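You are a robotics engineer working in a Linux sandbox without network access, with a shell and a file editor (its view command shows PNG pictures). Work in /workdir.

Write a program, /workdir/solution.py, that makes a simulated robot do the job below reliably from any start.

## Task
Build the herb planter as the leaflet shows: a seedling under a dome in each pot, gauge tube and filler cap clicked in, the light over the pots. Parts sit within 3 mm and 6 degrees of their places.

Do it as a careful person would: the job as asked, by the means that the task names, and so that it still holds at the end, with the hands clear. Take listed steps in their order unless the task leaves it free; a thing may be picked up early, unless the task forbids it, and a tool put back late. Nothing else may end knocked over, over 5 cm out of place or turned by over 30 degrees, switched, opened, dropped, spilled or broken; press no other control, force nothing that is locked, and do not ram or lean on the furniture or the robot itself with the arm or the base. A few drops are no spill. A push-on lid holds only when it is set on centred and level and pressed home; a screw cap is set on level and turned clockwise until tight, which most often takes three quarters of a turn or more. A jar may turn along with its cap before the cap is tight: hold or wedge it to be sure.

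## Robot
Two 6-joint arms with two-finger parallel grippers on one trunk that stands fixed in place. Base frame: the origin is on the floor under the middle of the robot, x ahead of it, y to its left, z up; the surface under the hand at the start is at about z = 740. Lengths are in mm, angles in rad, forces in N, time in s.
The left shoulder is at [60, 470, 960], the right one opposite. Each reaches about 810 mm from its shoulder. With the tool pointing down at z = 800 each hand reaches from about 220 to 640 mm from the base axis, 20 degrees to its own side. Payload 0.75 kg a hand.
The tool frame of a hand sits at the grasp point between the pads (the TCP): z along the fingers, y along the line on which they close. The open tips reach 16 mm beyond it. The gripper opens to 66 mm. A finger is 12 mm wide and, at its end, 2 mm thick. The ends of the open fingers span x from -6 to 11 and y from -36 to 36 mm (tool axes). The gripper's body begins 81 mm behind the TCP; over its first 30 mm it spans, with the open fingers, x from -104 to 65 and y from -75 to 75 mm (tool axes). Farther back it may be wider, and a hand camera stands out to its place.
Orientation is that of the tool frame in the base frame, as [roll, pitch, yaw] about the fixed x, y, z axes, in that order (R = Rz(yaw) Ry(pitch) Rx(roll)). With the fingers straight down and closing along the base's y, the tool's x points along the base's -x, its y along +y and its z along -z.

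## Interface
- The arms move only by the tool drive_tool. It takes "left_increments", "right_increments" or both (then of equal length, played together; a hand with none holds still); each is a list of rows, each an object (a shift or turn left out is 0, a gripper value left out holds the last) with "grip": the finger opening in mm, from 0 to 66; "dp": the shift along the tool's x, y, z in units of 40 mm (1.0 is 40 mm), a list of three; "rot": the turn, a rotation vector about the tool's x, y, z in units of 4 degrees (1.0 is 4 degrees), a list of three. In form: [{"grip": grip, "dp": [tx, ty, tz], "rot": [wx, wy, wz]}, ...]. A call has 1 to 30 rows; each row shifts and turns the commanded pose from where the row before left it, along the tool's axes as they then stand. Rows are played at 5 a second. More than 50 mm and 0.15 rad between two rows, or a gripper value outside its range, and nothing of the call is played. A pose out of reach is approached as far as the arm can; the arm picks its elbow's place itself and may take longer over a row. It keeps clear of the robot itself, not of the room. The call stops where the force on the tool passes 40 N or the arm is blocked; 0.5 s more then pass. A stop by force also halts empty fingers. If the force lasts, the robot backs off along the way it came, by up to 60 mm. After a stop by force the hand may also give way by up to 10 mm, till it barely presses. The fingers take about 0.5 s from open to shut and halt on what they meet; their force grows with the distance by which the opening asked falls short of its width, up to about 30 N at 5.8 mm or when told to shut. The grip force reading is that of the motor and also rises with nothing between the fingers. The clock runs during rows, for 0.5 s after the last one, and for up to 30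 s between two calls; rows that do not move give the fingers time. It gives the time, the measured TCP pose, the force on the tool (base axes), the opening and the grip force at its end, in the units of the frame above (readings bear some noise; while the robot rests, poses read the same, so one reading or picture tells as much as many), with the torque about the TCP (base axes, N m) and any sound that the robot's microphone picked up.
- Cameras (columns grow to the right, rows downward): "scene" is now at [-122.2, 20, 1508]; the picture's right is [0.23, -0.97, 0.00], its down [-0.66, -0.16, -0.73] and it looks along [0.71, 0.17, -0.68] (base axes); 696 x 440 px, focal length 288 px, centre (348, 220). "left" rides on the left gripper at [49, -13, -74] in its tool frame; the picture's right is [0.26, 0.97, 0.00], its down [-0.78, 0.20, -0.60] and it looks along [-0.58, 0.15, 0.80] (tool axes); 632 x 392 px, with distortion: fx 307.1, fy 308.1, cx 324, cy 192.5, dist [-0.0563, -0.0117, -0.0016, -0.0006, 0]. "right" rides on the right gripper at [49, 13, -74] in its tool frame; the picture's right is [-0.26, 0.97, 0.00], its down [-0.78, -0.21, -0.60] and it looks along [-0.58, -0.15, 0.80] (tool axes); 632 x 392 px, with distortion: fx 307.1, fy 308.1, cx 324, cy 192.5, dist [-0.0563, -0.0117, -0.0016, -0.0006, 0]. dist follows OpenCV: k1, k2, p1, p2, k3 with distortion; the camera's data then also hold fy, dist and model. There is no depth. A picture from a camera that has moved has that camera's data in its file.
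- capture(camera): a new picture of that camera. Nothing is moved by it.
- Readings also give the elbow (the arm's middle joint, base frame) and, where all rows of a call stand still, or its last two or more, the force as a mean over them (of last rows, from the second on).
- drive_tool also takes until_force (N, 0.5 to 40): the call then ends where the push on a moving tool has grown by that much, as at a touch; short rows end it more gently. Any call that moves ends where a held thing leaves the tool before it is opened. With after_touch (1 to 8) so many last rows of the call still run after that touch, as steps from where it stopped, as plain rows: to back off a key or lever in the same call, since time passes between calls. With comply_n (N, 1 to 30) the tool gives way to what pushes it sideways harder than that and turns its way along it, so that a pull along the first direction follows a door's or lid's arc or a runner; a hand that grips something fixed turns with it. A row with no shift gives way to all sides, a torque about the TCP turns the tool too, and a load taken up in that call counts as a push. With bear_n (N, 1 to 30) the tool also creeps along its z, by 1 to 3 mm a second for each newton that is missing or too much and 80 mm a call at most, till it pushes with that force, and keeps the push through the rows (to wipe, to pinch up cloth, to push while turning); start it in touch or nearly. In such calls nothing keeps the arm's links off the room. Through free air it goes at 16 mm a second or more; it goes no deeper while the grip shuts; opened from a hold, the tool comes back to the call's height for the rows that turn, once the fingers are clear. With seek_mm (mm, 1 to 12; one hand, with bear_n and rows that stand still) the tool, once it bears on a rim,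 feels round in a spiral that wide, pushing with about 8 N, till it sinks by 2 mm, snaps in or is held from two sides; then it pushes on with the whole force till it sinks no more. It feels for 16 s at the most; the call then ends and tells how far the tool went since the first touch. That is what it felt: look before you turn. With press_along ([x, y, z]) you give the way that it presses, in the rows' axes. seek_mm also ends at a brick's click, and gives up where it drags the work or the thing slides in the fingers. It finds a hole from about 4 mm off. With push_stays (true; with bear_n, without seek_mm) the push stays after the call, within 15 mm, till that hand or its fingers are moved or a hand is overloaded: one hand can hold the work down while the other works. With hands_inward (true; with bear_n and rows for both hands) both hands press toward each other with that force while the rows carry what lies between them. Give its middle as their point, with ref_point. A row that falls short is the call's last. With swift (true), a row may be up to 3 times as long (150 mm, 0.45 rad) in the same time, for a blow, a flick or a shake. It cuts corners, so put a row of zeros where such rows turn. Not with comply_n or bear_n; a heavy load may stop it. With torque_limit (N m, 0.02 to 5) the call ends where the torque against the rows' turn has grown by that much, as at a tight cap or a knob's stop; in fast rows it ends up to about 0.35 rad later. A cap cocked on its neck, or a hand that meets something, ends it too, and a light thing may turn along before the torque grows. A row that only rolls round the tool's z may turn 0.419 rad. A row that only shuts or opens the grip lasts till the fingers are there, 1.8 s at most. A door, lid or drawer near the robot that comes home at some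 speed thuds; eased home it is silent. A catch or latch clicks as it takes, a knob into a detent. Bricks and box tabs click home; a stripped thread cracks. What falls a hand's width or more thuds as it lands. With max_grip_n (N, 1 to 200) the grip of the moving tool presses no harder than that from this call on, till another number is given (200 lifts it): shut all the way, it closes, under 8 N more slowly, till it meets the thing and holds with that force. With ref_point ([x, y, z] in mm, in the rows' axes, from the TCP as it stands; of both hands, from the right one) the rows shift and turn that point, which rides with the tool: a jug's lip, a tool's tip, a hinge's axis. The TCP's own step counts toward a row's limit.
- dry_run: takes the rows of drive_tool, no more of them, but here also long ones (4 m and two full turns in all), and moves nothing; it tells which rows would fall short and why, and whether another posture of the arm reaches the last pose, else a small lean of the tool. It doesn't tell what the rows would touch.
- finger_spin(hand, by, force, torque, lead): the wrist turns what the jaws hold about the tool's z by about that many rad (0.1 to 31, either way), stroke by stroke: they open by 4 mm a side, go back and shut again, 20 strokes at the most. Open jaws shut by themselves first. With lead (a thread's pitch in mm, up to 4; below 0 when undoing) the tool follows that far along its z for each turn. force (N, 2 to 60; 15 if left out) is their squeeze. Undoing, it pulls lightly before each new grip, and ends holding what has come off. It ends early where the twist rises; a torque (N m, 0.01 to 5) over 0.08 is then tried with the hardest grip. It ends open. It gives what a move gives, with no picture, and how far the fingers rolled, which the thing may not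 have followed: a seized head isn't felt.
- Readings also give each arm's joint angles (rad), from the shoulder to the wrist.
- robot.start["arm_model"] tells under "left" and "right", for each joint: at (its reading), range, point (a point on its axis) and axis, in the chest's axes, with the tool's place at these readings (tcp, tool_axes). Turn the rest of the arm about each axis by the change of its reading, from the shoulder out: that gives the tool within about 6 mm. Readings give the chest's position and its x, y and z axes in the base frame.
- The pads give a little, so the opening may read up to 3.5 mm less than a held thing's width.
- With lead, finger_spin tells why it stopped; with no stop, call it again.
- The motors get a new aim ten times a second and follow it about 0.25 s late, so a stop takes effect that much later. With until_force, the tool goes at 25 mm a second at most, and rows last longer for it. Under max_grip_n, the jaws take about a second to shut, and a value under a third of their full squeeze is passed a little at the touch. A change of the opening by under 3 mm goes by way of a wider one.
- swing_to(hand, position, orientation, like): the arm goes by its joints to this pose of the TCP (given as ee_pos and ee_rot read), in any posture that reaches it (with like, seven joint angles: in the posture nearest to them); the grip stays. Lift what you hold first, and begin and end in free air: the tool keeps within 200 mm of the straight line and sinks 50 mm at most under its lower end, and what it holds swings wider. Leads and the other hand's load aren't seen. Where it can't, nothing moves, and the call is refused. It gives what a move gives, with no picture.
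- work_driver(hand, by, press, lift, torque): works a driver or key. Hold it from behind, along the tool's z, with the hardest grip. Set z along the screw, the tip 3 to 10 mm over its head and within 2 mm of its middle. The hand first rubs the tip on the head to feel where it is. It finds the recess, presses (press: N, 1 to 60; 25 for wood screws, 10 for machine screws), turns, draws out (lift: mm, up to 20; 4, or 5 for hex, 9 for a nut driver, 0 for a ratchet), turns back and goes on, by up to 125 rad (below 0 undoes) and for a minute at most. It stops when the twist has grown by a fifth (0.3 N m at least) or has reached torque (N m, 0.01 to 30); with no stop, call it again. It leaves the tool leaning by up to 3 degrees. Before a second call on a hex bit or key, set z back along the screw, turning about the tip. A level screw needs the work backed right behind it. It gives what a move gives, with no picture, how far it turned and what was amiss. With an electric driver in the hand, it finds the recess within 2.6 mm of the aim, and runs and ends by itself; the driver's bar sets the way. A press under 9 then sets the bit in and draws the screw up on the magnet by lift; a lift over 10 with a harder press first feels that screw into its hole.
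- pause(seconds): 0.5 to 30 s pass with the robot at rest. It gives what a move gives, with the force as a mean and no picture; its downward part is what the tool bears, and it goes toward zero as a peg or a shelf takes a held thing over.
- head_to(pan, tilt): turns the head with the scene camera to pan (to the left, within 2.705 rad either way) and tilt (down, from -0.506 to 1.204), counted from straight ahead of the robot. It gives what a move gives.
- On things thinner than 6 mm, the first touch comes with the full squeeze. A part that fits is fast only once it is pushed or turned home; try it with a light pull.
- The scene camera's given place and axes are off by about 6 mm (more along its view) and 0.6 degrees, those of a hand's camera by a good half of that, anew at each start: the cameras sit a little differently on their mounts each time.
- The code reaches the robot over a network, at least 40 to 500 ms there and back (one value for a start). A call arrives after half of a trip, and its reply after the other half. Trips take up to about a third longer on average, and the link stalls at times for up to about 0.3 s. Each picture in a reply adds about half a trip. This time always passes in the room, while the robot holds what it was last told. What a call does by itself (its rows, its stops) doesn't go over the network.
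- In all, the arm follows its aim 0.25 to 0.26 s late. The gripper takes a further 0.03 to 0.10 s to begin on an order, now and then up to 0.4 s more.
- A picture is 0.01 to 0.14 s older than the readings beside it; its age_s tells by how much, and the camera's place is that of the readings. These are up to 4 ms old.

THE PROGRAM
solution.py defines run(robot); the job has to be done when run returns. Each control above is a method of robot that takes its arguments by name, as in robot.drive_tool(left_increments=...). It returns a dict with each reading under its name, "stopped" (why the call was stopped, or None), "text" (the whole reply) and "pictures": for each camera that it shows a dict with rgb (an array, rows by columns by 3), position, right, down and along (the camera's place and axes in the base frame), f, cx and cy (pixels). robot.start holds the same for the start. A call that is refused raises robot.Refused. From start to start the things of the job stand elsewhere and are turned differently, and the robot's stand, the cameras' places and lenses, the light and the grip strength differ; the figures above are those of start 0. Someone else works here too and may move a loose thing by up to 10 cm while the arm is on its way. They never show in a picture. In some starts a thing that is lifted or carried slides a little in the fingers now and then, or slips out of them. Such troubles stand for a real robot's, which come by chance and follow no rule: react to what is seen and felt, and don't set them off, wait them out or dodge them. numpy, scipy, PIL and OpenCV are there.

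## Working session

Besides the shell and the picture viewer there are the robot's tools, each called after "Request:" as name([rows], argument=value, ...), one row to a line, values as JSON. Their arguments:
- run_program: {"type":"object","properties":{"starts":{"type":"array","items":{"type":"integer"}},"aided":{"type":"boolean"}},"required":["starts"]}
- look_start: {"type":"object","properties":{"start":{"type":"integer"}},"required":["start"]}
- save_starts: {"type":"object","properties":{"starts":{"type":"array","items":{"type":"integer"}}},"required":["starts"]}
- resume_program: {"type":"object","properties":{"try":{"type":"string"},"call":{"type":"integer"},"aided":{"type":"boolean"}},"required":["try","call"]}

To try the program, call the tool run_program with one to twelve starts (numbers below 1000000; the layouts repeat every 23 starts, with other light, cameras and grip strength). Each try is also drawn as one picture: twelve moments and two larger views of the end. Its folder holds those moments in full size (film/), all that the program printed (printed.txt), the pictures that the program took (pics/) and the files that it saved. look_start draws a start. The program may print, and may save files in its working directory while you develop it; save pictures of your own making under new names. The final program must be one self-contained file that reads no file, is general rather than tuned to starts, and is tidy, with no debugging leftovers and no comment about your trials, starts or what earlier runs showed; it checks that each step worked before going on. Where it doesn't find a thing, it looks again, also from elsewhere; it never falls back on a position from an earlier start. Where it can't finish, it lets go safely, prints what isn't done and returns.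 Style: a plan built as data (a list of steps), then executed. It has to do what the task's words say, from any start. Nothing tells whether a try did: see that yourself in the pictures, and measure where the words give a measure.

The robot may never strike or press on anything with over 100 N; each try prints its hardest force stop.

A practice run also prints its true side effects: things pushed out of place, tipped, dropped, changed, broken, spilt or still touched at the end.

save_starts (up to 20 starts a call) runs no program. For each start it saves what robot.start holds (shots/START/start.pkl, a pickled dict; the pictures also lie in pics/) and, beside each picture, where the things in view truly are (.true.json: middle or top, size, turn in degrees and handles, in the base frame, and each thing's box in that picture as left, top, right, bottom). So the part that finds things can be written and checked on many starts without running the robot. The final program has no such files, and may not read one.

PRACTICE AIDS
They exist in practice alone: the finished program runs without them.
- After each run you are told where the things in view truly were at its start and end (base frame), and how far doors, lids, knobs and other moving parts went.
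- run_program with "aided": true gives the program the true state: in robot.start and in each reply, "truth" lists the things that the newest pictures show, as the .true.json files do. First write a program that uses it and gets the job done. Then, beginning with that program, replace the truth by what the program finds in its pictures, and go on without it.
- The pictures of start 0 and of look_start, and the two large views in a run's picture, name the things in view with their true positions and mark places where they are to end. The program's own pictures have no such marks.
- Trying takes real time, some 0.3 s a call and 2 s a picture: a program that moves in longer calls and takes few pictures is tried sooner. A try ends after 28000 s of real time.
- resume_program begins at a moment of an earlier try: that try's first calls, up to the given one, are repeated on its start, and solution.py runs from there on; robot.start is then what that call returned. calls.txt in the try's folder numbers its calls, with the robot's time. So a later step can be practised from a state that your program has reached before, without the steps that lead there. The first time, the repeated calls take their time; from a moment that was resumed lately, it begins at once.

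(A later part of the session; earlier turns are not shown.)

```bash
cd /workdir/dev; cat src/70_arm.py src/60_world.py
```

```text
# ---------------------------------------------------------------- an arm

OPEN = 66.0
SPAN = 590.0
STIFFNESS = 1000 * np.array([43, 265, 227, 10.4, 37, 10.4])
FRICTION = 3.5
PLAY = np.array([8, 32, 14, 11, 13, 11]) / 1000


def wrist_of(poses):
    return poses[..., :3, 3] - HAND * poses[..., :3, 2]


def between(start, end, share):
    return start @ motion(share * step_of(invert(start) @ end))


class Arm:
    """One arm. Its poses are true ones; the readings and the command follow from the calibration.

    load is the thing in its fingers, hold that thing's pose in the tool's axes, and width the gap on it.
    Catches that are heard to snap in or pop out are added to sounds, with the place of the hand.
    """

    def __init__(self, robot, side, sounds):
        self.robot, self.side, self.sounds, self.width = robot, side, sounds, 0.0
        self.load = self.hold = self.gripped = self.route = self.view = None
        self.take(robot.start)
        self.command = self.reading
        self.calibration = Calibration(side, invert(self.reading) @ View(robot.start["pictures"][side]).given)

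    def take(self, reply):
        attitude = Rotation.from_euler("xyz", reply[f"{self.side}_ee_rot"]).as_matrix()
        self.reading = frame(reply[f"{self.side}_ee_pos"], attitude)
        self.gap, self.push = reply[f"{self.side}_finger_gap"], reply[f"{self.side}_contact_force"][2]
        self.sounds += [(sound, self.reading[:3, 3]) for sound in re.findall(r"\b(snap|pop)", reply["text"])]
        if self.load:
            self.load.pose = self.pose @ self.hold

    @property
    def pose(self):
        return self.calibration.true_pose(self.reading)

    @property
    def emptied(self):
        return bool(self.load) and self.gap < self.width / 2

    def miss(self, pose):
        """How far the foot of the load, or else the TCP, is from where it would be at a true pose of the tool."""
        return ((self.pose - pose) @ (self.hold if self.load else np.eye(4)))[:3, 3]

    def look(self):
        self.view = View(self.robot.capture(camera=self.side)["pictures"][self.side], self.calibration, self.gap)
        return self.view

    def drive(self, commands, grip=None, rest=1, **options):
        """Plays one row for each commanded pose, and then some that stand still."""
        rows, last = [], self.command
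        for command in list(commands) + [commands[-1] if len(commands) else last] * rest:
            step, last = step_of(invert(last) @ command), command
            rows.append({"dp": (step[3:] / 40).tolist(), "rot": (step[:3] / (4 * DEG)).tolist()})
        if grip is not None:
            rows[0]["grip"] = float(np.clip(grip, 0, OPEN))
        reply = self.robot.drive_tool(**{f"{self.side}_increments": rows}, **options)
        self.take(reply)
        self.command = self.reading if reply["stopped"] or "out of reach" in reply["text"] else last
        if self.emptied:
            raise Trouble(f"the {self.load.shape.name} slipped out")
        if reply["stopped"]:
            raise Trouble(f"the {self.side} hand stopped: {reply['stopped']}")

    def ease(self, command, pace, **options):
        """Takes the command straight to a pose close by, in rows of about pace mm."""
        step = step_of(invert(self.command) @ command)
        count = int(np.clip(max(length(step[3:]), 200 * length(step[:3])) / pace + 2, 2, 26))
        self.drive([self.command @ motion(step * (k + 1) / count) for k in range(count)], **options)

    def aim_for(self, pose):
        """The joint angles to command for a true pose close by, if each joint goes on lagging as it does now."""
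        command, reading, wanted = inverse(self.side, np.array([self.command, self.reading, self.calibration.reading_for(pose)]))
        return command + wrapped(wanted - reading)

    def nudge(self, pose, height):
        """Goes to a height over a true pose close by. Every joint arrives as in a descent, with its play taken up."""
        start, aim = inverse(self.side, self.command), self.aim_for(raised(pose, height))
        falling = np.subtract(*inverse(self.side, np.array([raised(pose, -1), pose])))
        back = aim - PLAY * np.where(falling > -1e-4, 1, -1)
        count = 2 + int(min(np.abs(wrapped(back - start)).max() / 0.025, 20))
        joints = [*np.linspace(start, start + wrapped(back - start), count + 1)[1:], *(back + share * (aim - back) for share in (0.5, 0.8, 1))]
        self.drive([forward(self.side, own)[0] for own in joints])
        self.heed(pose, height)

    def hangs(self, pose, height, tolerance):
        return length((self.miss(pose) - height * UP) * (1, 1, 0.3)) < tolerance

    def heed(self, pose, height):
        if self.push > 8 and self.miss(pose)[2] > height + 2:
            raise Trouble(f"something is in the way of the {self.side} hand")

    def settle(self, pose, height, tolerance):
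        """Nudges the tool till it hangs straight over a true pose."""
        miss = 0 * UP
        for gain in (1.0, 0.9, 0.7, 0.6, 0.5, 0.6, 0.5):
            self.nudge(frame((1 - gain) * miss) @ pose, height)
            miss = self.miss(pose) - height * UP
            if self.hangs(pose, height, tolerance):
                break

    def lower(self, pose, height, tolerance=math.inf):
        """Goes straight down to a height over a true pose, stopping at anything that it meets."""
        start = self.miss(pose)[2]
        for stage in np.linspace(start, height, 2 + int(abs(start - height) / 15))[1:]:
            self.ease(forward(self.side, self.aim_for(raised(pose, stage)))[0], 4)
            self.heed(pose, stage)
            log("lowered", self.miss(raised(pose, stage)))
        if not self.hangs(pose, height, tolerance):
            self.settle(pose, height, tolerance)

    def within_reach(self, pose):
        out = wrist_of(pose) - SHOULDER[self.side]
        return frame(-out * max(0, 1 - SPAN / length(out))) @ pose

    def way(self, poses):
        """Poses close together along a way through the given ones, which goes by the joints in between."""
        joints = [inverse(self.side, pose) for pose in poses]
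        result = []
        for start, end, first, last in zip(poses, poses[1:], joints, joints[1:]):
            count = 2 + int(max(np.abs(last - first).max() / 0.04, length(end[:3, 3] - start[:3, 3]) / 12))
            for share in np.arange(1, count + 1) / count:
                if np.abs(last - first)[[0, 3, 5]].max() < 0.3:
                    result.append(between(start, end, share))
                else:
                    pose = forward(self.side, first + share * (last - first))[0]
                    result.append(self.within_reach(raised(pose, start[2, 3] + share * (end - start)[2, 3] - pose[2, 3])))
        return result

    def follow(self, poses, grip=None, pace=None):
        """Goes through the true poses, easing in and out; pace is the longest row in mm."""
        pace = pace or (30 if self.load else 42)
        commands = [self.command] + self.way([self.command] + [self.calibration.reading_for(pose) for pose in poses])
        steps = np.array([step_of(invert(a) @ b) for a, b in zip(commands, commands[1:])])
        marks = np.r_[0, np.cumsum(np.maximum(np.linalg.norm(steps[:, 3:], axis=1), 320 * np.linalg.norm(steps[:, :3], axis=1)))] / pace
        calls = 1 + int(marks[-1] / 25)
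        count = 3 + int(marks[-1] / calls + 0.999)
        speeds = np.minimum(np.minimum(np.arange(1, count + 1), np.arange(count, 0, -1)), 3.0)
        for call in range(calls):
            places = np.interp((call + np.cumsum(speeds) / speeds.sum()) * marks[-1] / calls, marks, np.arange(len(marks)))
            indices = np.minimum(places.astype(int), len(steps) - 1)
            self.drive([commands[i] @ motion((place - i) * steps[i]) for i, place in zip(indices, places)], grip)

    def bent(self, force):
        """The change of the command by which the soft joints push the tool straight down with a force."""
        joints = inverse(self.side, self.reading)
        pose, axes = forward(self.side, joints)
        torques = axes.T @ np.r_[np.cross(pose[:3, 3], UP), UP] * -force
        return forward(self.side, joints + torques / STIFFNESS)[0] @ invert(pose)

    def rise(self, height):
        """Goes straight up after a descent, first taking up the joints' friction."""
        start = self.bent(-2 * FRICTION) @ self.command
        shares = np.linspace(0, 1, 3 + int(height / 7))[1:]
        self.drive([between(self.command, start, 0.5), start] + [self.within_reach(raised(start, share * height)) for share in shares])

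    def touch(self, depth, force=3.0):
        """Creeps down till the load bears on something, and gives the command at which it just rests there."""
        start, height = self.command, self.reading[2, 3]
        down = (forward(self.side, self.aim_for(raised(self.pose, -depth)))[0] - start)[:3, 3] / depth
        for _ in range(4):
            before = self.reading[2, 3]
            rows = min(30, 7 + int((depth - height + before) / 1.8))
            self.drive([], rest=rows, bear_n=force, press_along=(down @ start[:3, :3]).tolist())
            if height - self.reading[2, 3] > depth - 8 or before - self.reading[2, 3] < 7:
                break
        rest = frame(down * (height - self.reading[2, 3])) @ start
        self.command = raised(rest, -force - 2)
        return rest

    def press(self, rest, force):
        """Presses straight down from the command at which the load rests, and gives the one at which it then does."""
        height = self.reading[2, 3]
        self.ease(self.bent(force) @ rest, 3, rest=3)
        return raised(rest, min(0, self.reading[2, 3] - height))

    def grip(self, gap, **options):
        self.drive([], gap, rest=3, **options)

    def reset(self):
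        """Gives the arm an absolute aim in free air, so that its command is known again."""
        aim = self.within_reach(raised(self.reading, 15))
        orientation = Rotation.from_matrix(aim[:3, :3]).as_euler("xyz").tolist()
        self.take(self.robot.swing_to(hand=self.side, position=aim[:3, 3].tolist(), orientation=orientation))
        self.command = aim
# ---------------------------------------------------------------- the things on the table

SEEN, SURE = 0.55, 0.7
FLOORS = {TRAY: 4.0, TROUGH: 4.3, DECK: PLATE}


def resting(thing, shift):
    """How far a thing at rest may be from a guess at its pose."""
    height, tilt = (3.0, 2.0) if thing.shape in (DECK, LAMP, LEAFLET) or tilt_of(thing.pose) > 0.1 else (0.3, 0.1)
    return spread_of(shift, height, tilt, shift / thing.shape.radius / DEG)


class World:
    """The things whose poses are known, those that were lost, those built in by name, and the table's outline."""

    def __init__(self):
        self.things, self.lost, self.built, self.corners = [], [], {}, None

    def all(self, *shapes):
        return [thing for thing in self.things if thing.shape in shapes]

    def first(self, shape):
        return next(iter(self.all(shape)), None)

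    def loose(self, *shapes):
        return [thing for thing in self.all(*shapes) if thing not in self.built.values()]

    @property
    def base(self):
        """The part by which the planter is best seen."""
        return self.built.get("deck") or self.built["trough"]

    def without(self, thing):
        return [other for other in self.things if other is not thing]

    def lose(self, thing):
        """Notes that a thing has to be looked for. The planter stays an obstacle meanwhile."""
        self.lost.append(thing)
        if thing not in self.built.values():
            self.things = self.without(thing)

    def move(self, thing, pose):
        """Gives a thing a new pose. What is built moves as one."""
        change = motion(step_of(pose @ invert(thing.pose)))
        for other in self.built.values() if thing in self.built.values() else [thing]:
            other.pose = change @ other.pose

    def refit(self, views, thing, shift, least=15):
        """Fits a resting thing's place and turn to pictures, if they show at least so much of its edges."""
        before = thing.pose
        turning = 0.01 if thing.shape.round and tilt_of(before) < 0.2 else shift / thing.shape.radius / DEG
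        fit = best_fit(thing, views, self.things, spread_of(shift, 1.0, 0.15, turning))
        fit.step[[0, 1, 5] if fit.rating > SEEN and fit.seen > least else slice(None)] = 0
        fit.update()
        after, thing.pose = thing.pose, before
        self.move(thing, after)
        return fit

    def find_table(self, view):
        xs, ys = np.arange(100, 1000, 4), np.arange(-1000, 1000, 4)
        spots = lattice(xs, ys, [TABLE])
        blue = ndimage.binary_opening(view.look_up("blue", view.project(spots)).reshape(len(xs), len(ys)) > 160, iterations=2)
        labels = ndimage.label(ndimage.binary_dilation(blue, iterations=3))[0] * blue
        sizes = np.bincount(labels[blue])
        top = spots[(sizes > 0.05 * sizes.sum())[labels.ravel()], :2]
        self.corners = cv2.boxPoints(cv2.minAreaRect(top.astype(np.float32))).astype(float)

    def inland(self, points):
        """How far the points lie inside the table's edge."""
        sides = np.roll(self.corners, -1, 0) - self.corners
        normals = sides[:, ::-1] * (-1, 1) / np.linalg.norm(sides, axis=1)[:, None]
        return (points[..., :2] @ normals.T - (self.corners * normals).sum(1)).min(-1)

    def ground(self, spots, floors=FLOORS):
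        """The spots, each at the height of the table or of the highest floor that covers it."""
        spots = np.c_[spots[:, :2], np.full(len(spots), TABLE)]
        for thing in self.all(*floors):
            inside = (np.abs(carry(invert(thing.pose), spots)[:, :2]) < thing.shape.high[:2]).all(1)
            spots[inside, 2] = np.maximum(spots[inside, 2], thing.pose[2, 3] + FLOORS[thing.shape])
        return spots

    def spots(self, grain, margin=0.0, near=None, reach=math.inf, floors=FLOORS):
        """A grid of spots on the table, perhaps only those within reach of a point."""
        spots = lattice(*(np.arange(low, high, grain) for low, high in zip(self.corners.min(0), self.corners.max(0))))
        spots = spots[self.inland(spots) > margin]
        return self.ground(spots if near is None else spots[np.linalg.norm(spots - near[:2], axis=1) < reach], floors)

    def overlaps(self, thing):
        """Whether a thing would stand where a known one does."""
        inner = carry(thing.pose, thing.shape.middle + 0.75 * (thing.shape.skin - thing.shape.middle))
        others = self.all(TRAY, TROUGH, LEAFLET) if thing.shape is TRAY else [other for other in self.things if other.shape is not TRAY]
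        return any(other.distance(inner).min() < 0 or length(other.middle - thing.middle) < 25 for other in others if other is not thing)

    def search(self, shape, views, count=1, fallen=False, near=None, reach=math.inf):
        """Adds up to count more things of one shape that the views show; fallen ones may lie anyhow, also on the planter."""
        floors = () if shape is TRAY else FLOORS if fallen else (TRAY,)
        spots = self.spots(shape.grain, 0.6 * (shape.high - shape.middle)[:2].min(), near, reach, floors)
        spots = spots[(np.linalg.norm(spots[:, None] - list(SHOULDER.values()), axis=2) < 930).any(1)]
        solid = [thing for thing in self.things if thing.shape not in floors]
        for thing in solid if shape.grain < 5 else self.all(TROUGH, LEAFLET, shape):
            spots = spots[thing.distance(spots + 10 * UP) > 5]
        areas = {view: view.unexplained(solid, self.all(*floors)) for view in views}
        rated, found, step = [], [], 0.7 * shape.grain
        for stance in shape.stances[:None if fallen else 1] if len(spots) else ():
            for pose in scan(shape, stance, views, areas, spots, count + 9):
                thing = Thing(shape, pose)
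                fit = Fit(thing, resting(thing, 2 * shape.grain))
                snap(fit, views, np.array([0, 0, step / shape.radius, step, step, 0]), areas)
                if not self.overlaps(fit.thing):
                    adjust(views, [fit], self.things, (4, 3, 2))
                    templates = [Template(view, fit.thing, areas[view]) for view in views]
                    rated.append((fit.rating + likeness(templates, np.eye(4)[None], 1.0)[0], fit))
        for _, fit in sorted(rated, key=lambda pair: -pair[0]):
            log("candidate", shape.name, fit.thing.middle, round(tilt_of(fit.thing.pose) / DEG), "%.2f rating %.2f seen %.0f" % (_, fit.rating, fit.seen))
            if fit.rating > SURE and len(found) < count and not self.overlaps(fit.thing):
                found.append(fit.thing)
                self.things.append(fit.thing)

    def refine(self, views, reaches, shift=3.0):
        """Fits the cameras and all things to each other."""
        fits = [Fit(thing, resting(thing, shift)) for thing in self.things]
        adjust(views, fits, self.things, reaches, calibrate=True)
        return fits

    def turn_trough(self, views):
        """Settles at which end of the trough the float's well stands."""
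        trough = self.first(TROUGH)
        poses, edges = (trough.pose, trough.pose @ turned(z=math.pi)), []
        for trough.pose in poses:
            outlines = [Outline(view, trough, self.things).near((*GAUGE, 42), 20) for view in views]
            edges.append(sum(outline.measure(2).support()[0] for outline in outlines if len(outline.points)))
        trough.pose = poses[int(np.argmax(edges))]

    def calibrate(self, overview, views):
        """Finds the large things in the head's picture, and calibrates the arms on them."""
        self.find_table(overview)
        for shape in (TROUGH, LEAFLET, DECK, LAMP):
            self.search(shape, [overview])
        if not self.all(TROUGH):
            raise Trouble("the trough is not to be seen")
        shifts = []
        for calibration in dict.fromkeys(view.calibration for view in views):
            own = [view for view in views if view.calibration is calibration]
            find_mount(own)
            shifts.append(align(own, self.things))
        move = frame((*np.mean(shifts, 0), 0))
        for thing in self.things:
            thing.pose = move @ thing.pose
        overview.given = move @ overview.given
        overview.update()
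        views = [overview, *views]
        self.refine(views, (14, 10, 7, 5), 15.0)
        self.turn_trough(views)
        self.things = self.without(self.first(LEAFLET))
        self.refine(views, (5, 4, 3), 10.0)
        self.search(LEAFLET, views)
        self.refine(views, (5, 4, 3), 10.0)
        self.find_table(overview)

    def take_stock(self, views):
        """Finds the other things, the plain ones first, and betters the calibration with each group."""
        for group in ((TRAY,), (POT, SEEDLING), (CAP, FLOAT, POST, DOME, TUBE)):
            for shape in group:
                self.search(shape, views, STOCK[shape])
            fits = self.refine(views, (4, 3, 2))
        self.things = [fit.thing for fit in fits if fit.rating > SURE or fit.thing.shape is TROUGH]
        if self.missing():
            self.complete(views)
            self.refine(views, (4, 3, 2))
        if len(self.things) < sum(STOCK.values()) - 3:
            raise Trouble("several parts are not to be seen")
        self.built["trough"] = self.first(TROUGH)
        self.lost = [Thing(shape, self.base.pose) for shape in self.missing() if shape not in (TRAY, LEAFLET)]

    def missing(self):
        return [shape for shape, count in STOCK.items() if len(self.all(shape)) < count]

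    def complete(self, views, near=None, reach=math.inf):
        """Looks for what is missing, also lying down or upside down."""
        for shape in self.missing():
            self.search(shape, views, STOCK[shape] - len(self.all(shape)), True, near, reach)

    def find_seated(self, views):
        """Counts a lost part as built in if it has fallen into its seat."""
        for step in PLAN:
            if step.name not in self.built and step.on in self.built and step.shape in self.missing():
                thing = Thing(step.shape, None)
                rating, sits = self.fit_seated(views, step, thing)
                if rating > SURE and sits:
                    self.things.append(thing)
                    self.built[step.name] = thing

    def fit_seated(self, views, step, thing, looseness=1.0):
        """Fits a part near its seat. Gives the rating, and whether the part sits there for all that the pictures show."""
        seat = thing.pose = self.built[step.on].pose @ step.seat
        fit = best_fit(thing, views, self.things, looseness * spread_of(2, 2.5, 3, 2))
        off = invert(seat) @ thing.pose
        near = length(off[:3, 3] * (1, 1, 0.5 if step.clicks else 1)) < 3.5 and tilt_of(off) < 6.5 * DEG
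        sits = fit.seen < 20 or (fit.rating > SEEN and near)
        if sits:
            thing.pose = seat
        return fit.rating, sits

    def find_planter(self, views):
        """Finds the planter again after it was moved, and tells whether the views show it."""
        base, rated = self.base, []
        before, areas = base.pose, {view: view.layer("open") for view in views}
        spots = self.spots(base.shape.grain / 2, near=base.middle, reach=140) * (1, 1, 0) + before[2, 3] * UP
        for pose in [before] + scan(base.shape, np.eye(4), views, areas, spots, 4):
            self.move(base, upright(*pose[:3, 3], yaw_of(before) + wrapped(yaw_of(pose) - yaw_of(before), math.pi)))
            rated.append((self.refit(views, base, 12.0).rating, base.pose))
        rating, pose = max(rated, key=lambda pair: pair[0])
        self.move(base, pose if rating > SEEN else before)
        return rating > SEEN

    def review(self, views, near=None, reach=math.inf):
        """Drops the loose things that the views do not show where they were, and looks for all that is lost."""
        if self.base in self.lost and self.find_planter(views):
            self.lost = [thing for thing in self.lost if thing is not self.base]
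        self.find_seated(views)
        fits = [Fit(thing, resting(thing, 3.0)) for thing in self.loose(*STOCK) if thing.shape not in (TRAY, LEAFLET)]
        adjust(views, fits, self.things, (4, 3, 2))
        for fit in fits:
            if fit.seen < 30 or fit.rating < SURE:
                fit.thing.pose = fit.guess
            if fit.seen > 30 and fit.rating < SEEN:
                self.lose(fit.thing)
        self.complete(views, near, reach)
        self.lost = [thing for thing in self.lost if thing is self.base or thing.shape in self.missing()]
```

```bash
cd /workdir/dev; cat src/00_head.py src/10_geometry.py src/20_shapes.py src/25_parts.py; cat harness.py
```

```text
"""Builds the herb planter of the leaflet with two arms.

The robot surveys the table, calibrates its arms on what it sees, and then works through PLAN.
Every part is a small solid model that is fitted to the edges in the hand cameras' pictures: before
it is gripped, while it is held, and after it is set down. Lengths are in mm and angles in rad.
"""
import contextlib
import copy
import functools
import itertools
import math
import re
from collections import namedtuple

import cv2
import numpy as np
from scipy import ndimage
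from scipy.spatial.transform import Rotation

cv2.setNumThreads(1)

DEG = math.pi / 180
TABLE = 740.0
UP = np.array([0.0, 0.0, 1.0])


class Trouble(Exception):
    """Something did not go as planned, so the step has to be taken up anew."""
# ---------------------------------------------------------------- geometry

def turn(vector):
    return cv2.Rodrigues(np.asarray(vector, float))[0]


def turn_of(rotation):
    return Rotation.from_matrix(rotation[:3, :3]).as_rotvec()


def frame(position=(0, 0, 0), rotation=None):
    pose = np.eye(4)
    pose[:3, 3] = position
    if rotation is not None:
        pose[:3, :3] = rotation
    return pose


def turned(x=0.0, y=0.0, z=0.0):
    return frame(rotation=turn((x, y, z)))


def upright(x, y, z, yaw=0.0):
    return frame((x, y, z), turn((0, 0, yaw)))


def raised(pose, height):
    return frame((0, 0, height)) @ pose


def invert(pose):
    return frame(-pose[:3, 3] @ pose[:3, :3], pose[:3, :3].T)


def carry(pose, points):
    return np.asarray(points) @ pose[:3, :3].T + pose[:3, 3]


def motion(step):
    """The pose for a small step: a rotation vector and a shift."""
    return frame(step[3:6], turn(step[:3]))


def motions(steps):
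    poses = np.tile(np.eye(4), (len(steps), 1, 1))
    poses[:, :3, :3] = Rotation.from_rotvec(steps[:, :3]).as_matrix()
    poses[:, :3, 3] = steps[:, 3:6]
    return poses


def step_of(pose):
    return np.r_[turn_of(pose), pose[:3, 3]]


def adjoint(pose):
    """Takes a small step from the pose's axes to the base axes."""
    rotation, result = pose[:3, :3], np.zeros((6, 6))
    result[:3, :3] = result[3:, 3:] = rotation
    result[3:, :3] = np.cross(pose[:3, 3], rotation.T).T
    return result


def yaw_of(pose):
    return math.atan2(pose[1, 0], pose[0, 0])


def tilt_of(pose):
    return math.acos(np.clip(pose[2, 2], -1, 1))


def wrapped(angle, period=2 * math.pi):
    return (angle + period / 2) % period - period / 2


def length(vector):
    return float(np.linalg.norm(vector))


def lattice(*axes):
    return np.stack(np.meshgrid(*axes, indexing="ij"), -1).reshape(-1, len(axes)).astype(float)
# ---------------------------------------------------------------- solid models

class Prism(namedtuple("Prism", "z0 z1 r0 r1 x y hx hy hole")):
    """An upright rectangle of half sides hx, hy, grown by a radius that runs from r0 to r1."""

    def distance(self, points):
        z = points[..., 2]
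        qx, qy = np.abs(points[..., 0] - self.x) - self.hx, np.abs(points[..., 1] - self.y) - self.hy
        side = np.hypot(np.maximum(qx, 0), np.maximum(qy, 0)) + np.minimum(np.maximum(qx, qy), 0)
        side -= self.r0 + (self.r1 - self.r0) * np.clip((z - self.z0) / (self.z1 - self.z0), 0, 1)
        if self.hole:
            return np.maximum(side, self.z0 - z)
        end = np.maximum(self.z0 - z, z - self.z1)
        return np.hypot(np.maximum(side, 0), np.maximum(end, 0)) + np.minimum(np.maximum(side, end), 0)

    def ring(self, z, radius):
        """Points round the outline at one height, with the stretch of edge that each stands for."""
        spacing = float(np.clip((max(self.hx, self.hy) + radius) / 8, 2.0, 7.0))
        points, spans = [], []
        for k, (sx, sy) in enumerate(((1, 1), (-1, 1), (-1, -1), (1, -1))):
            corner = np.array([self.x + sx * self.hx, self.y + sy * self.hy])
            count = round(radius * math.pi / 2 / spacing)
            for angle in (k + (np.arange(count) + 0.5) / max(count, 1)) * math.pi / 2:
                out = np.array([math.cos(angle), math.sin(angle)])
                points.append(corner + radius * out)
                spans.append(np.array([-out[1], out[0]]) * radius * math.pi / 2 / count)
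            out = np.array([math.cos((k + 1) * math.pi / 2), math.sin((k + 1) * math.pi / 2)])
            side = np.array([-out[1], out[0]]) * 2 * (self.hy if k % 2 else self.hx)
            count = round(length(side) / spacing)
            for share in (np.arange(count) + 0.5) / max(count, 1):
                points.append(corner + radius * out + share * side)
                spans.append(side / count)
        return np.c_[points, np.full(len(points), z)], np.c_[spans, np.zeros(len(spans))]

    def sides(self, eye):
        """Points on the upright edges, or on the contour lines, as seen from the eye."""
        height = self.z1 - self.z0
        count = max(1, round(height / 4))
        shares = (np.arange(count)[:, None] + 0.5) / count
        signs = ((1, 1), (-1, 1), (-1, -1), (1, -1)) if self.hx or self.hy else ((0, 0),)
        for sx, sy in signs:
            corner = np.array([self.x + sx * self.hx, self.y + sy * self.hy])
            outs = [np.zeros(2)]
            if self.r1:
                way = eye[:2] - corner
                ratio = (self.r0 + (self.r1 - self.r0) * (eye[2] - self.z0) / height) / max(length(way), 1e-6)
                angles = [math.atan2(way[1], way[0]) + s * math.acos(ratio) for s in (1, -1) if abs(ratio) < 1]
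                outs = [np.array([math.cos(a), math.sin(a)]) for a in angles]
            for out in outs:
                if out[0] * sx >= 0 and out[1] * sy >= 0:
                    line = np.r_[(self.r1 - self.r0) * out, height]
                    yield np.r_[corner + self.r0 * out, self.z0] + shares * line, np.tile(line / count, (count, 1))


def disc(z0, z1, r0, r1=None, at=(0, 0), hole=False):
    return Prism(z0, z1, r0, r0 if r1 is None else r1, *at, 0, 0, hole)


def block(z0, z1, hx, hy, corner=0, at=(0, 0), hole=False):
    return Prism(z0, z1, corner, corner, *at, hx - corner, hy - corner, hole)


class Shape:
    """A part, standing on z = 0: prisms added or cut out in turn, and marks of known colour.

    sharp is the share of its edges that pictures show, grain the step of a search for it, and period
    the turn in degrees after which it looks the same. Hidden prisms are obstacles without clear edges.
    """

    def __init__(self, name, prisms, marks, sharp=0.87, grain=3.0, period=360, clear=False, hidden=(), lines=()):
        self.name, self.drawn, self.prisms = name, list(prisms), list(prisms) + list(hidden)
        self.sharp, self.grain, self.period, self.clear = sharp, grain, period * DEG, clear
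        self.marks = [(colour, np.array(points, float)) for colour, points in marks]
        solids = [p for p in self.prisms if not p.hole]
        reach = np.array([[p.hx + max(p.r0, p.r1), p.hy + max(p.r0, p.r1)] for p in solids])
        middles = np.array([[p.x, p.y] for p in solids])
        self.low = np.r_[(middles - reach).min(0), min(p.z0 for p in solids)]
        self.high = np.r_[(middles + reach).max(0), max(p.z1 for p in solids)]
        self.middle = (self.low + self.high) / 2
        self.radius = length(self.high - self.middle)
        self.round = not any(p.hx or p.hy or p.x or p.y for p in self.drawn)
        rings = [p.ring(z, r) for p in self.drawn for z, r in ((p.z0, p.r0), (p.z1, p.r1))]
        rings += [disc(0, 1, r).ring(z, r) for z, r in lines]
        points, spans = (np.vstack(part) for part in zip(*rings))
        keep = np.zeros(len(points), bool)
        keep[np.unique(points.round(1), axis=0, return_index=True)[1]] = True
        keep &= np.abs(self.distance(points)) < 0.3
        self.ring_points, self.ring_spans = points[keep], spans[keep]

    def distance(self, points):
        result = np.full(points.shape[:-1], np.inf)
        for prism in self.prisms:
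            own = prism.distance(points)
            result = np.maximum(result, -own) if prism.hole else np.minimum(result, own)
        return result

    def blocks(self, points, eye, depth=0.3):
        """Which of the points the shape hides from the eye, all in its own frame."""
        ways = eye - points
        spans = np.linalg.norm(ways, axis=1)
        ways = ways / spans[:, None] + 1e-9
        a, b = (self.low - points) / ways, (self.high - points) / ways
        gone, end = np.maximum(np.minimum(a, b).max(1), 0), np.minimum(np.maximum(a, b).min(1), spans)
        hidden, live, least = np.zeros(len(points), bool), np.flatnonzero(gone < end), 0.7
        while len(live):
            gap = self.distance(points[live] + gone[live, None] * ways[live])
            hidden[live[gap < -depth]] = True
            gone[live] += np.maximum(gap, least)
            live, least = live[(gap >= -depth) & (gone[live] < end[live])], least * 1.15
        return hidden

    def edges(self, eye):
        """Points on the edges that the shape shows to the eye, and the stretch of edge at each."""
        parts = [(self.ring_points, self.ring_spans)] + [side for p in self.drawn for side in p.sides(eye)]
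        points, spans = (np.vstack(part) for part in zip(*parts))
        if self.clear:
            return points, spans
        shown = ~self.blocks(points, eye) & (self.distance(points) < 0.3)
        return points[shown], spans[shown]

    def skin(self):
        """Points spread over the surface, for collision checks."""
        rings = []
        for p in (p for p in self.prisms if not p.hole):
            for share in np.linspace(0, 1, 2 + int((p.z1 - p.z0) / 18)):
                rings.append(p.ring(p.z0 + share * (p.z1 - p.z0), p.r0 + share * (p.r1 - p.r0))[0][::3])
        return np.vstack(rings)

    def stances(self):
        """The attitudes in which the shape can rest on a table, standing first."""
        angles = np.arange(0, 361) * 0.5 * DEG
        ways = np.array([np.sin(angles), 0 * angles, -np.cos(angles)])
        depths = (self.skin @ ways).max(0)
        heights = depths - self.skin.mean(0) @ ways
        resting = np.flatnonzero(heights == ndimage.minimum_filter1d(heights, 25, mode="mirror"))
        return [frame((-self.middle[2] * ways[0, i], 0, depths[i])) @ turned(y=angles[i]) for i in resting]


def circle(z, radius, count=6, at=(0, 0)):
    angles = np.arange(count) * 2 * math.pi / count
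    return np.c_[at[0] + radius * np.cos(angles), at[1] + radius * np.sin(angles), np.full(count, z)]


def border(z, hx, hy):
    return block(0, 1, hx, hy).ring(z, 0)[0][::5]
# ---------------------------------------------------------------- the parts

HOLES = [(x, -22.0) for x in (-108.0, -36.0, 36.0, 108.0)]
GAUGE, FILLER, SOCKET = (112.0, 38.0), (-112.0, 38.0), (0.0, 40.0)
PLATE = 14.0

TROUGH = Shape(
    "trough",
    [block(0, 60, 149.9, 63.9, 8), block(4.3, 60, 147.1, 61.1, 5.2, hole=True),
     disc(4.3, 42.5, 12.3, at=GAUGE), disc(4.3, 42.5, 9.4, at=GAUGE, hole=True)],
    [("green", np.r_[border(8, 140, 54), border(54, 145, 59)])], sharp=0.8, grain=18)
DECK = Shape(
    "deck",
    [block(9.5, PLATE, 150, 64, 9), *(disc(9.5, PLATE, 21.25, at=at, hole=True) for at in HOLES),
     disc(PLATE, 20.1, 12.8, at=GAUGE), disc(9.5, 20.1, 9.4, at=GAUGE, hole=True),
     disc(PLATE, 20.1, 16.3, at=FILLER), disc(9.5, 20.1, 12.85, at=FILLER, hole=True),
     block(PLATE, 38.5, 12.7, 12.7, at=SOCKET), block(PLATE, 38.5, 8.35, 8.35, at=SOCKET, hole=True)],
    [("white", np.r_[lattice(np.linspace(-140, 140, 9), (-54, 10), [PLATE]), lattice((-70, -40, 40, 70), (36, 54), [PLATE])]),
     ("not white", np.vstack([circle(PLATE - 2, 9, 3, at) for at in HOLES]))], grain=13)
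POT = Shape(
    "pot",
    [disc(0, 42.7, 15.2, 20.9), disc(42.7, 53, 24.7), disc(2, 46, 13.5, 18.8, hole=True), disc(46, 53, 21.85, hole=True)],
    [("dark", np.r_[circle(8, 12), circle(30, 15), circle(48, 20)])], sharp=0.68, grain=4)
SEEDLING = Shape(
    "seedling", [disc(0, 56.3, 13.4, 16.2)],
    [("dark", np.r_[circle(6, 9), circle(25, 11)]), ("green", circle(67, 4))], grain=4, hidden=[disc(64, 71, 9)])
DOME = Shape(
    "dome", [disc(0, 30.1, 20.8, 21.4), disc(30.1, 42.7, 21.4, 9.65)], [("pale", circle(20, 12))], clear=True)
TUBE = Shape(
    "gauge tube", [disc(0, 7.6, 8.9), disc(7.6, 10.1, 11.95), disc(10.1, 59.2, 8.5)],
    [("pale", np.r_[circle(9, 8, 4), circle(57, 3, 3)])], sharp=0.72,
    lines=[(z + side, 8.55) for z in (28.6, 40.6, 52.6) for side in (-0.5, 0.5)])
CAP = Shape("filler cap", [disc(0, 8, 12.2), disc(8, 18.3, 17.2)], [("orange", np.r_[circle(15, 13), circle(15, 4, 3)])])
FLOAT = Shape(
    "float", [disc(0, 23.3, 8.65), disc(23.3, 88.3, 2.75)],
    [("red", lattice([0], [0], np.linspace(44, 84, 6))), ("pale", circle(10, 4, 4))])
POST = Shape("post", [block(0, 130, 8, 8)], [("pale", lattice([0], [0], np.linspace(10, 125, 8)))], grain=4, period=90)
LAMP = Shape(
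    "lamp",
    [block(0, 26.5, 12.8, 12.8), block(3, 13.1, 8.9, 17.3, at=(0, -30)), block(0, 13, 109.8, 14.75, at=(0, -62))],
    [("white", np.r_[lattice(np.linspace(-100, 100, 9), [-62], [13]), lattice([0], (-40, -26), [13]), circle(26, 6, 4)]),
     ("not white", lattice((-90, -50, 50, 90), (-90, -32), [0]))], grain=10)
TRAY = Shape(
    "tray", [block(0, 11.8, 161.8, 128.5, 12.4), block(4, 11.8, 159.8, 126.5, 10.4, hole=True)],
    [("not blue", border(8, 148, 115)), ("blue", border(0, 176, 143))], sharp=0.62, grain=18, period=180)
LEAFLET = Shape(
    "leaflet", [block(0, 301, 0.4, 210.8)],
    [("not blue", lattice([0], np.linspace(-195, 195, 7), (15, 60))), ("not dark", lattice([0], np.linspace(0, -195, 6), [280])),
     ("blue", np.r_[lattice([0], (-230, 230), (15, 50, 90)), lattice([-20], np.linspace(-195, 195, 6), [-14])])],
    grain=14, period=70, hidden=[block(0, 296, 25, 205, at=(25, 0))])
LEAFLET.stances = [raised(turned(y=30.3 * DEG), 4.6)]
DECK.stances = TROUGH.stances = LAMP.stances = TRAY.stances = [np.eye(4)]
STOCK = {TROUGH: 1, LEAFLET: 1, DECK: 1, LAMP: 1, TRAY: 2, POT: 4, SEEDLING: 4, CAP: 1, FLOAT: 1, POST: 1, DOME: 4, TUBE: 1}
import os; os.environ['OMP_NUM_THREADS']=os.environ['OPENBLAS_NUM_THREADS']='1'
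import sys,pickle,time,glob; sys.path.insert(0,'/workdir/dev')
import sol; from sol import *
np.set_printoptions(suppress=True,linewidth=200,precision=1)
def draw(view,things,scene,z=1.5):
    im=view.rgb[...,::-1].copy(); m=view.layer('open'); im[(m==0)&(cv2.dilate(m,np.ones((3,3)))>0)]=(255,0,255)
    im=cv2.resize(im,None,fx=z,fy=z,interpolation=cv2.INTER_CUBIC)
    for t in things:
        o=Outline(view,t,scene)
        if not len(o.points): continue
        o.measure(2); ok=(o.strength>0)&(abs(o.misses())<1.1)
        for u,k in zip((view.project(carry(t.pose,o.points))+.5)*z-.5,ok):
            cv2.circle(im,tuple(np.rint(u*8).astype(int).tolist()),8,(0,255,255) if k else (0,0,255),-1,cv2.LINE_AA,3)
    return im
CMD={}
class Rec:
    def __init__(s,robot,n=0):
        s.r=robot; s.start=robot.start; s.Refused=robot.Refused; s.n=n; s.truth={}; s.last=robot.start; s.file=open('trace.txt','w',buffering=1); s.pic=0; s.raw=[]
    def log(s,*a): print(*a,file=s.file)
    def __getattr__(s,name):
        def call(**kw):
            d=getattr(s.r,name)(**kw); s.n+=1
            if name=='capture':
                s.pic=s.n; s.truth=d.get('truth'); s.log(s.n,'capture',kw['camera'])
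            else:
                s.last=d; s.raw.append((s.n,name,kw,{k:v for k,v in d.items() if k not in ('pictures','truth')},CMD.get('c'))); side=kw.get('hand') or ('left' if 'left_increments' in kw else 'right'); rows=kw.get(side+'_increments',[])
                extra=[l for l in d['text'].split('\n') if not l.startswith(('left_','right_','clock','chest','head pan')) and 'joints allow' not in l]
                s.log(s.n,'%.0fs'%d['clock'],side[0],len(rows),{k:(np.round(v,2).tolist()) for k,v in kw.items() if not k.endswith('increments') and k!='hand'} or '',np.array(d[side+'_ee_pos']),'F',np.array(d[side+'_contact_force']),'gap',d[side+'_finger_gap'],d[side+'_grip_force'],' | '.join(extra))
            return d
        return call
REC=None
def log(*a):
    if REC and a[0]!='candidate': REC.log('   ',*a)
def save(b,name):
    r=b.robot; b.robot=None; b.head_poses=None
    for a in b.arms:
        a.robot=None
        if a.view: a.view.forget()
    pickle.dump((b,r.n),open(f'cp_{name}.pkl'.replace(' ','_'),'wb')); b.robot=r
    for a in b.arms: a.robot=r
    pickle.dump(r.raw,open('raw.pkl','wb')); log('CHECKPOINT',name,r.n); pass
def begin(robot,resume=None):
    global REC
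    REC=Rec(robot)
    if resume:
        b,REC.n=pickle.load(open(resume,'rb')); b.robot=REC
        if not hasattr(b,'sounds'): b.sounds=[('snap',b.world.built[n].pose[:3,3]) for n in ('filler cap','gauge tube') if n in b.world.built]
        for a in b.arms: a.robot=REC; a.sounds=b.sounds
    else: b=Builder(REC)
    return b
FITS={}
def dump(b,view,fit,tag):
    if not REC: return
    FITS.setdefault(REC.pic,[]).append(fit.thing)
    cv2.imwrite(f'v{REC.pic:04d}.jpg',draw(view,FITS[REC.pic],b.world.things))
    layers=view.layers; view.layers={}; pickle.dump((view,[(t.shape.name,t.pose) for t in b.world.things]),open(f'v{REC.pic:04d}.pkl','wb')); view.layers=layers
    t=fit.thing; tr=[x for x in REC.truth or [] if t.shape.name.split()[-1]==x['name'].split()[-1] or (t.shape is LAMP and x['name']=='grow light')]
    e=min((t.middle-x['centre'] for x in tr),key=length,default='')
    log(tag,t.shape.name,'step',fit.step[:3]/DEG,fit.step[3:],'doubt',fit.doubt[:3]/DEG,fit.doubt[3:],'rating %.2f seen %.0f'%(fit.rating,fit.seen),'vs truth',e)
def wrap(cls,name,after):
    f=getattr(cls,name)
    def g(*a,**k):
        r=f(*a,**k); after(r,*a,**k); return r
    setattr(cls,name,g)
class B: pass
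def _refit(fit,w,views,*a,**k):
    b=B(); b.world=w; dump(b,views[-1],fit,'refit')
wrap(World,'refit',_refit)
def _review(r,w,views,*a,**k):
    cv2.imwrite(f'v{REC.pic:04d}.jpg',draw(views[-1],w.things,w.things))
    log('reviewed; lost',[t.shape.name for t in w.lost],'missing',[s.name for s in w.missing()],'not upright',[(t.shape.name,t.middle.round().tolist(),round(tilt_of(t.pose)/DEG)) for t in w.things if tilt_of(t.pose)>.1 and t.shape is not LEAFLET])
wrap(World,'review',_review)
_rev=World.review
def review(w,views,*a):
    for v in views: v.forget()
    pickle.dump((w,views,a),open(f'review{REC.pic:04d}.pkl','wb')); return _rev(w,views,*a)
World.review=review
wrap(Builder,'fit_load',lambda fit,b,arm,view,*a,**k:dump(b,view,fit,'load'))
wrap(Arm,'nudge',lambda r,arm,pose,h:log('miss',arm.miss(raised(pose,h)),turn_of(arm.pose@invert(pose))/DEG))
_drive=Arm.drive
def drive(arm,*a,**k):
    CMD['c']=arm.command; return _drive(arm,*a,**k)
Arm.drive=drive
def show_route(r):
    t=r.start@r.grasp; e=r.end@r.grasp
    log('route %.1f'%r.cost,r.thing.shape.name,r.final,r.arm.side,'tilt %.0f'%(math.acos(-r.grasp[2,2])/DEG),'q',inverse(r.arm.side,t).round(2).tolist(),inverse(r.arm.side,e).round(2).tolist())
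SH={s.name:s for s in STOCK}
def _shape(n): return SH[n]
Shape.__reduce__=lambda s:(_shape,(s.name,))
SH['footprint']=FOOTPRINT
sol.log,sol.dump,sol.show_route=log,dump,show_route

def _seated(r,w,views,step,thing,*a):
    log('verdict',step.name,'rating %.2f'%r[0],r[1])
wrap(World,'fit_seated',_seated)
_bf=sol.best_fit
def best_fit(thing,views,scene,spread,anchor=None):
    fit=_bf(thing,views,scene,spread,anchor); who=sys._getframe(1).f_code.co_name
    if who in ('fit_seated','fit_lean'):
        b=B(); b.world=B(); b.world.things=scene; dump(b,views[-1],fit,who)
    return fit
sol.best_fit=best_fit
_work=Builder.work
class Stop(Exception): pass
UNTIL=[None]
def work(b,move,*a):
    name=a[0].name if a else move.__name__
    if a and b.done(a[0]): return True
    r=_work(b,move,*a)
    if r: save(b,name)
    else: log('FAILED',name); print('FAILED',name)
    if name==UNTIL[0]: raise Stop
    return r
Builder.work=work
def finish(b,site=False,until=None):
    UNTIL[0]=until
    try:
        if site: b.work(b.site_trough)
        b.build()
    except Stop: pass
    b.work(b.withdraw); print('undone',b.undone(),'cpu %.0f'%time.process_time())
def whole(robot,until=None):
    b=begin(robot)
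    if b.work(b.survey): finish(b,True,until)
def resume(robot,run,name,until=None):
    finish(begin(robot,glob.glob(f'/workdir/runs/{run}*/cp_{name}.pkl')[0]),name=='survey',until)
import fcntl,ctypes,gc
def locked(name):
    f0=getattr(World,name)
    def g(w,*a):
        files=[open(f'/tmp/survey{k}.lock','w') for k in range(3)]; got=None
        with open('/tmp/surveyq.lock','w') as q:
            fcntl.flock(q,fcntl.LOCK_EX)
            while got is None:
                for f in files:
                    try: fcntl.flock(f,fcntl.LOCK_EX|fcntl.LOCK_NB); got=f; break
                    except OSError: pass
                else:
                    import select; select.select([],[],[],1.0)
        try: return f0(w,*a)
        finally:
            for v in [*a[:-1],*a[-1]]: v.forget()
            gc.collect(); ctypes.CDLL('libc.so.6').malloc_trim(0)
            for f in files: f.close()
    setattr(World,name,g)
locked('calibrate'); locked('take_stock')
```

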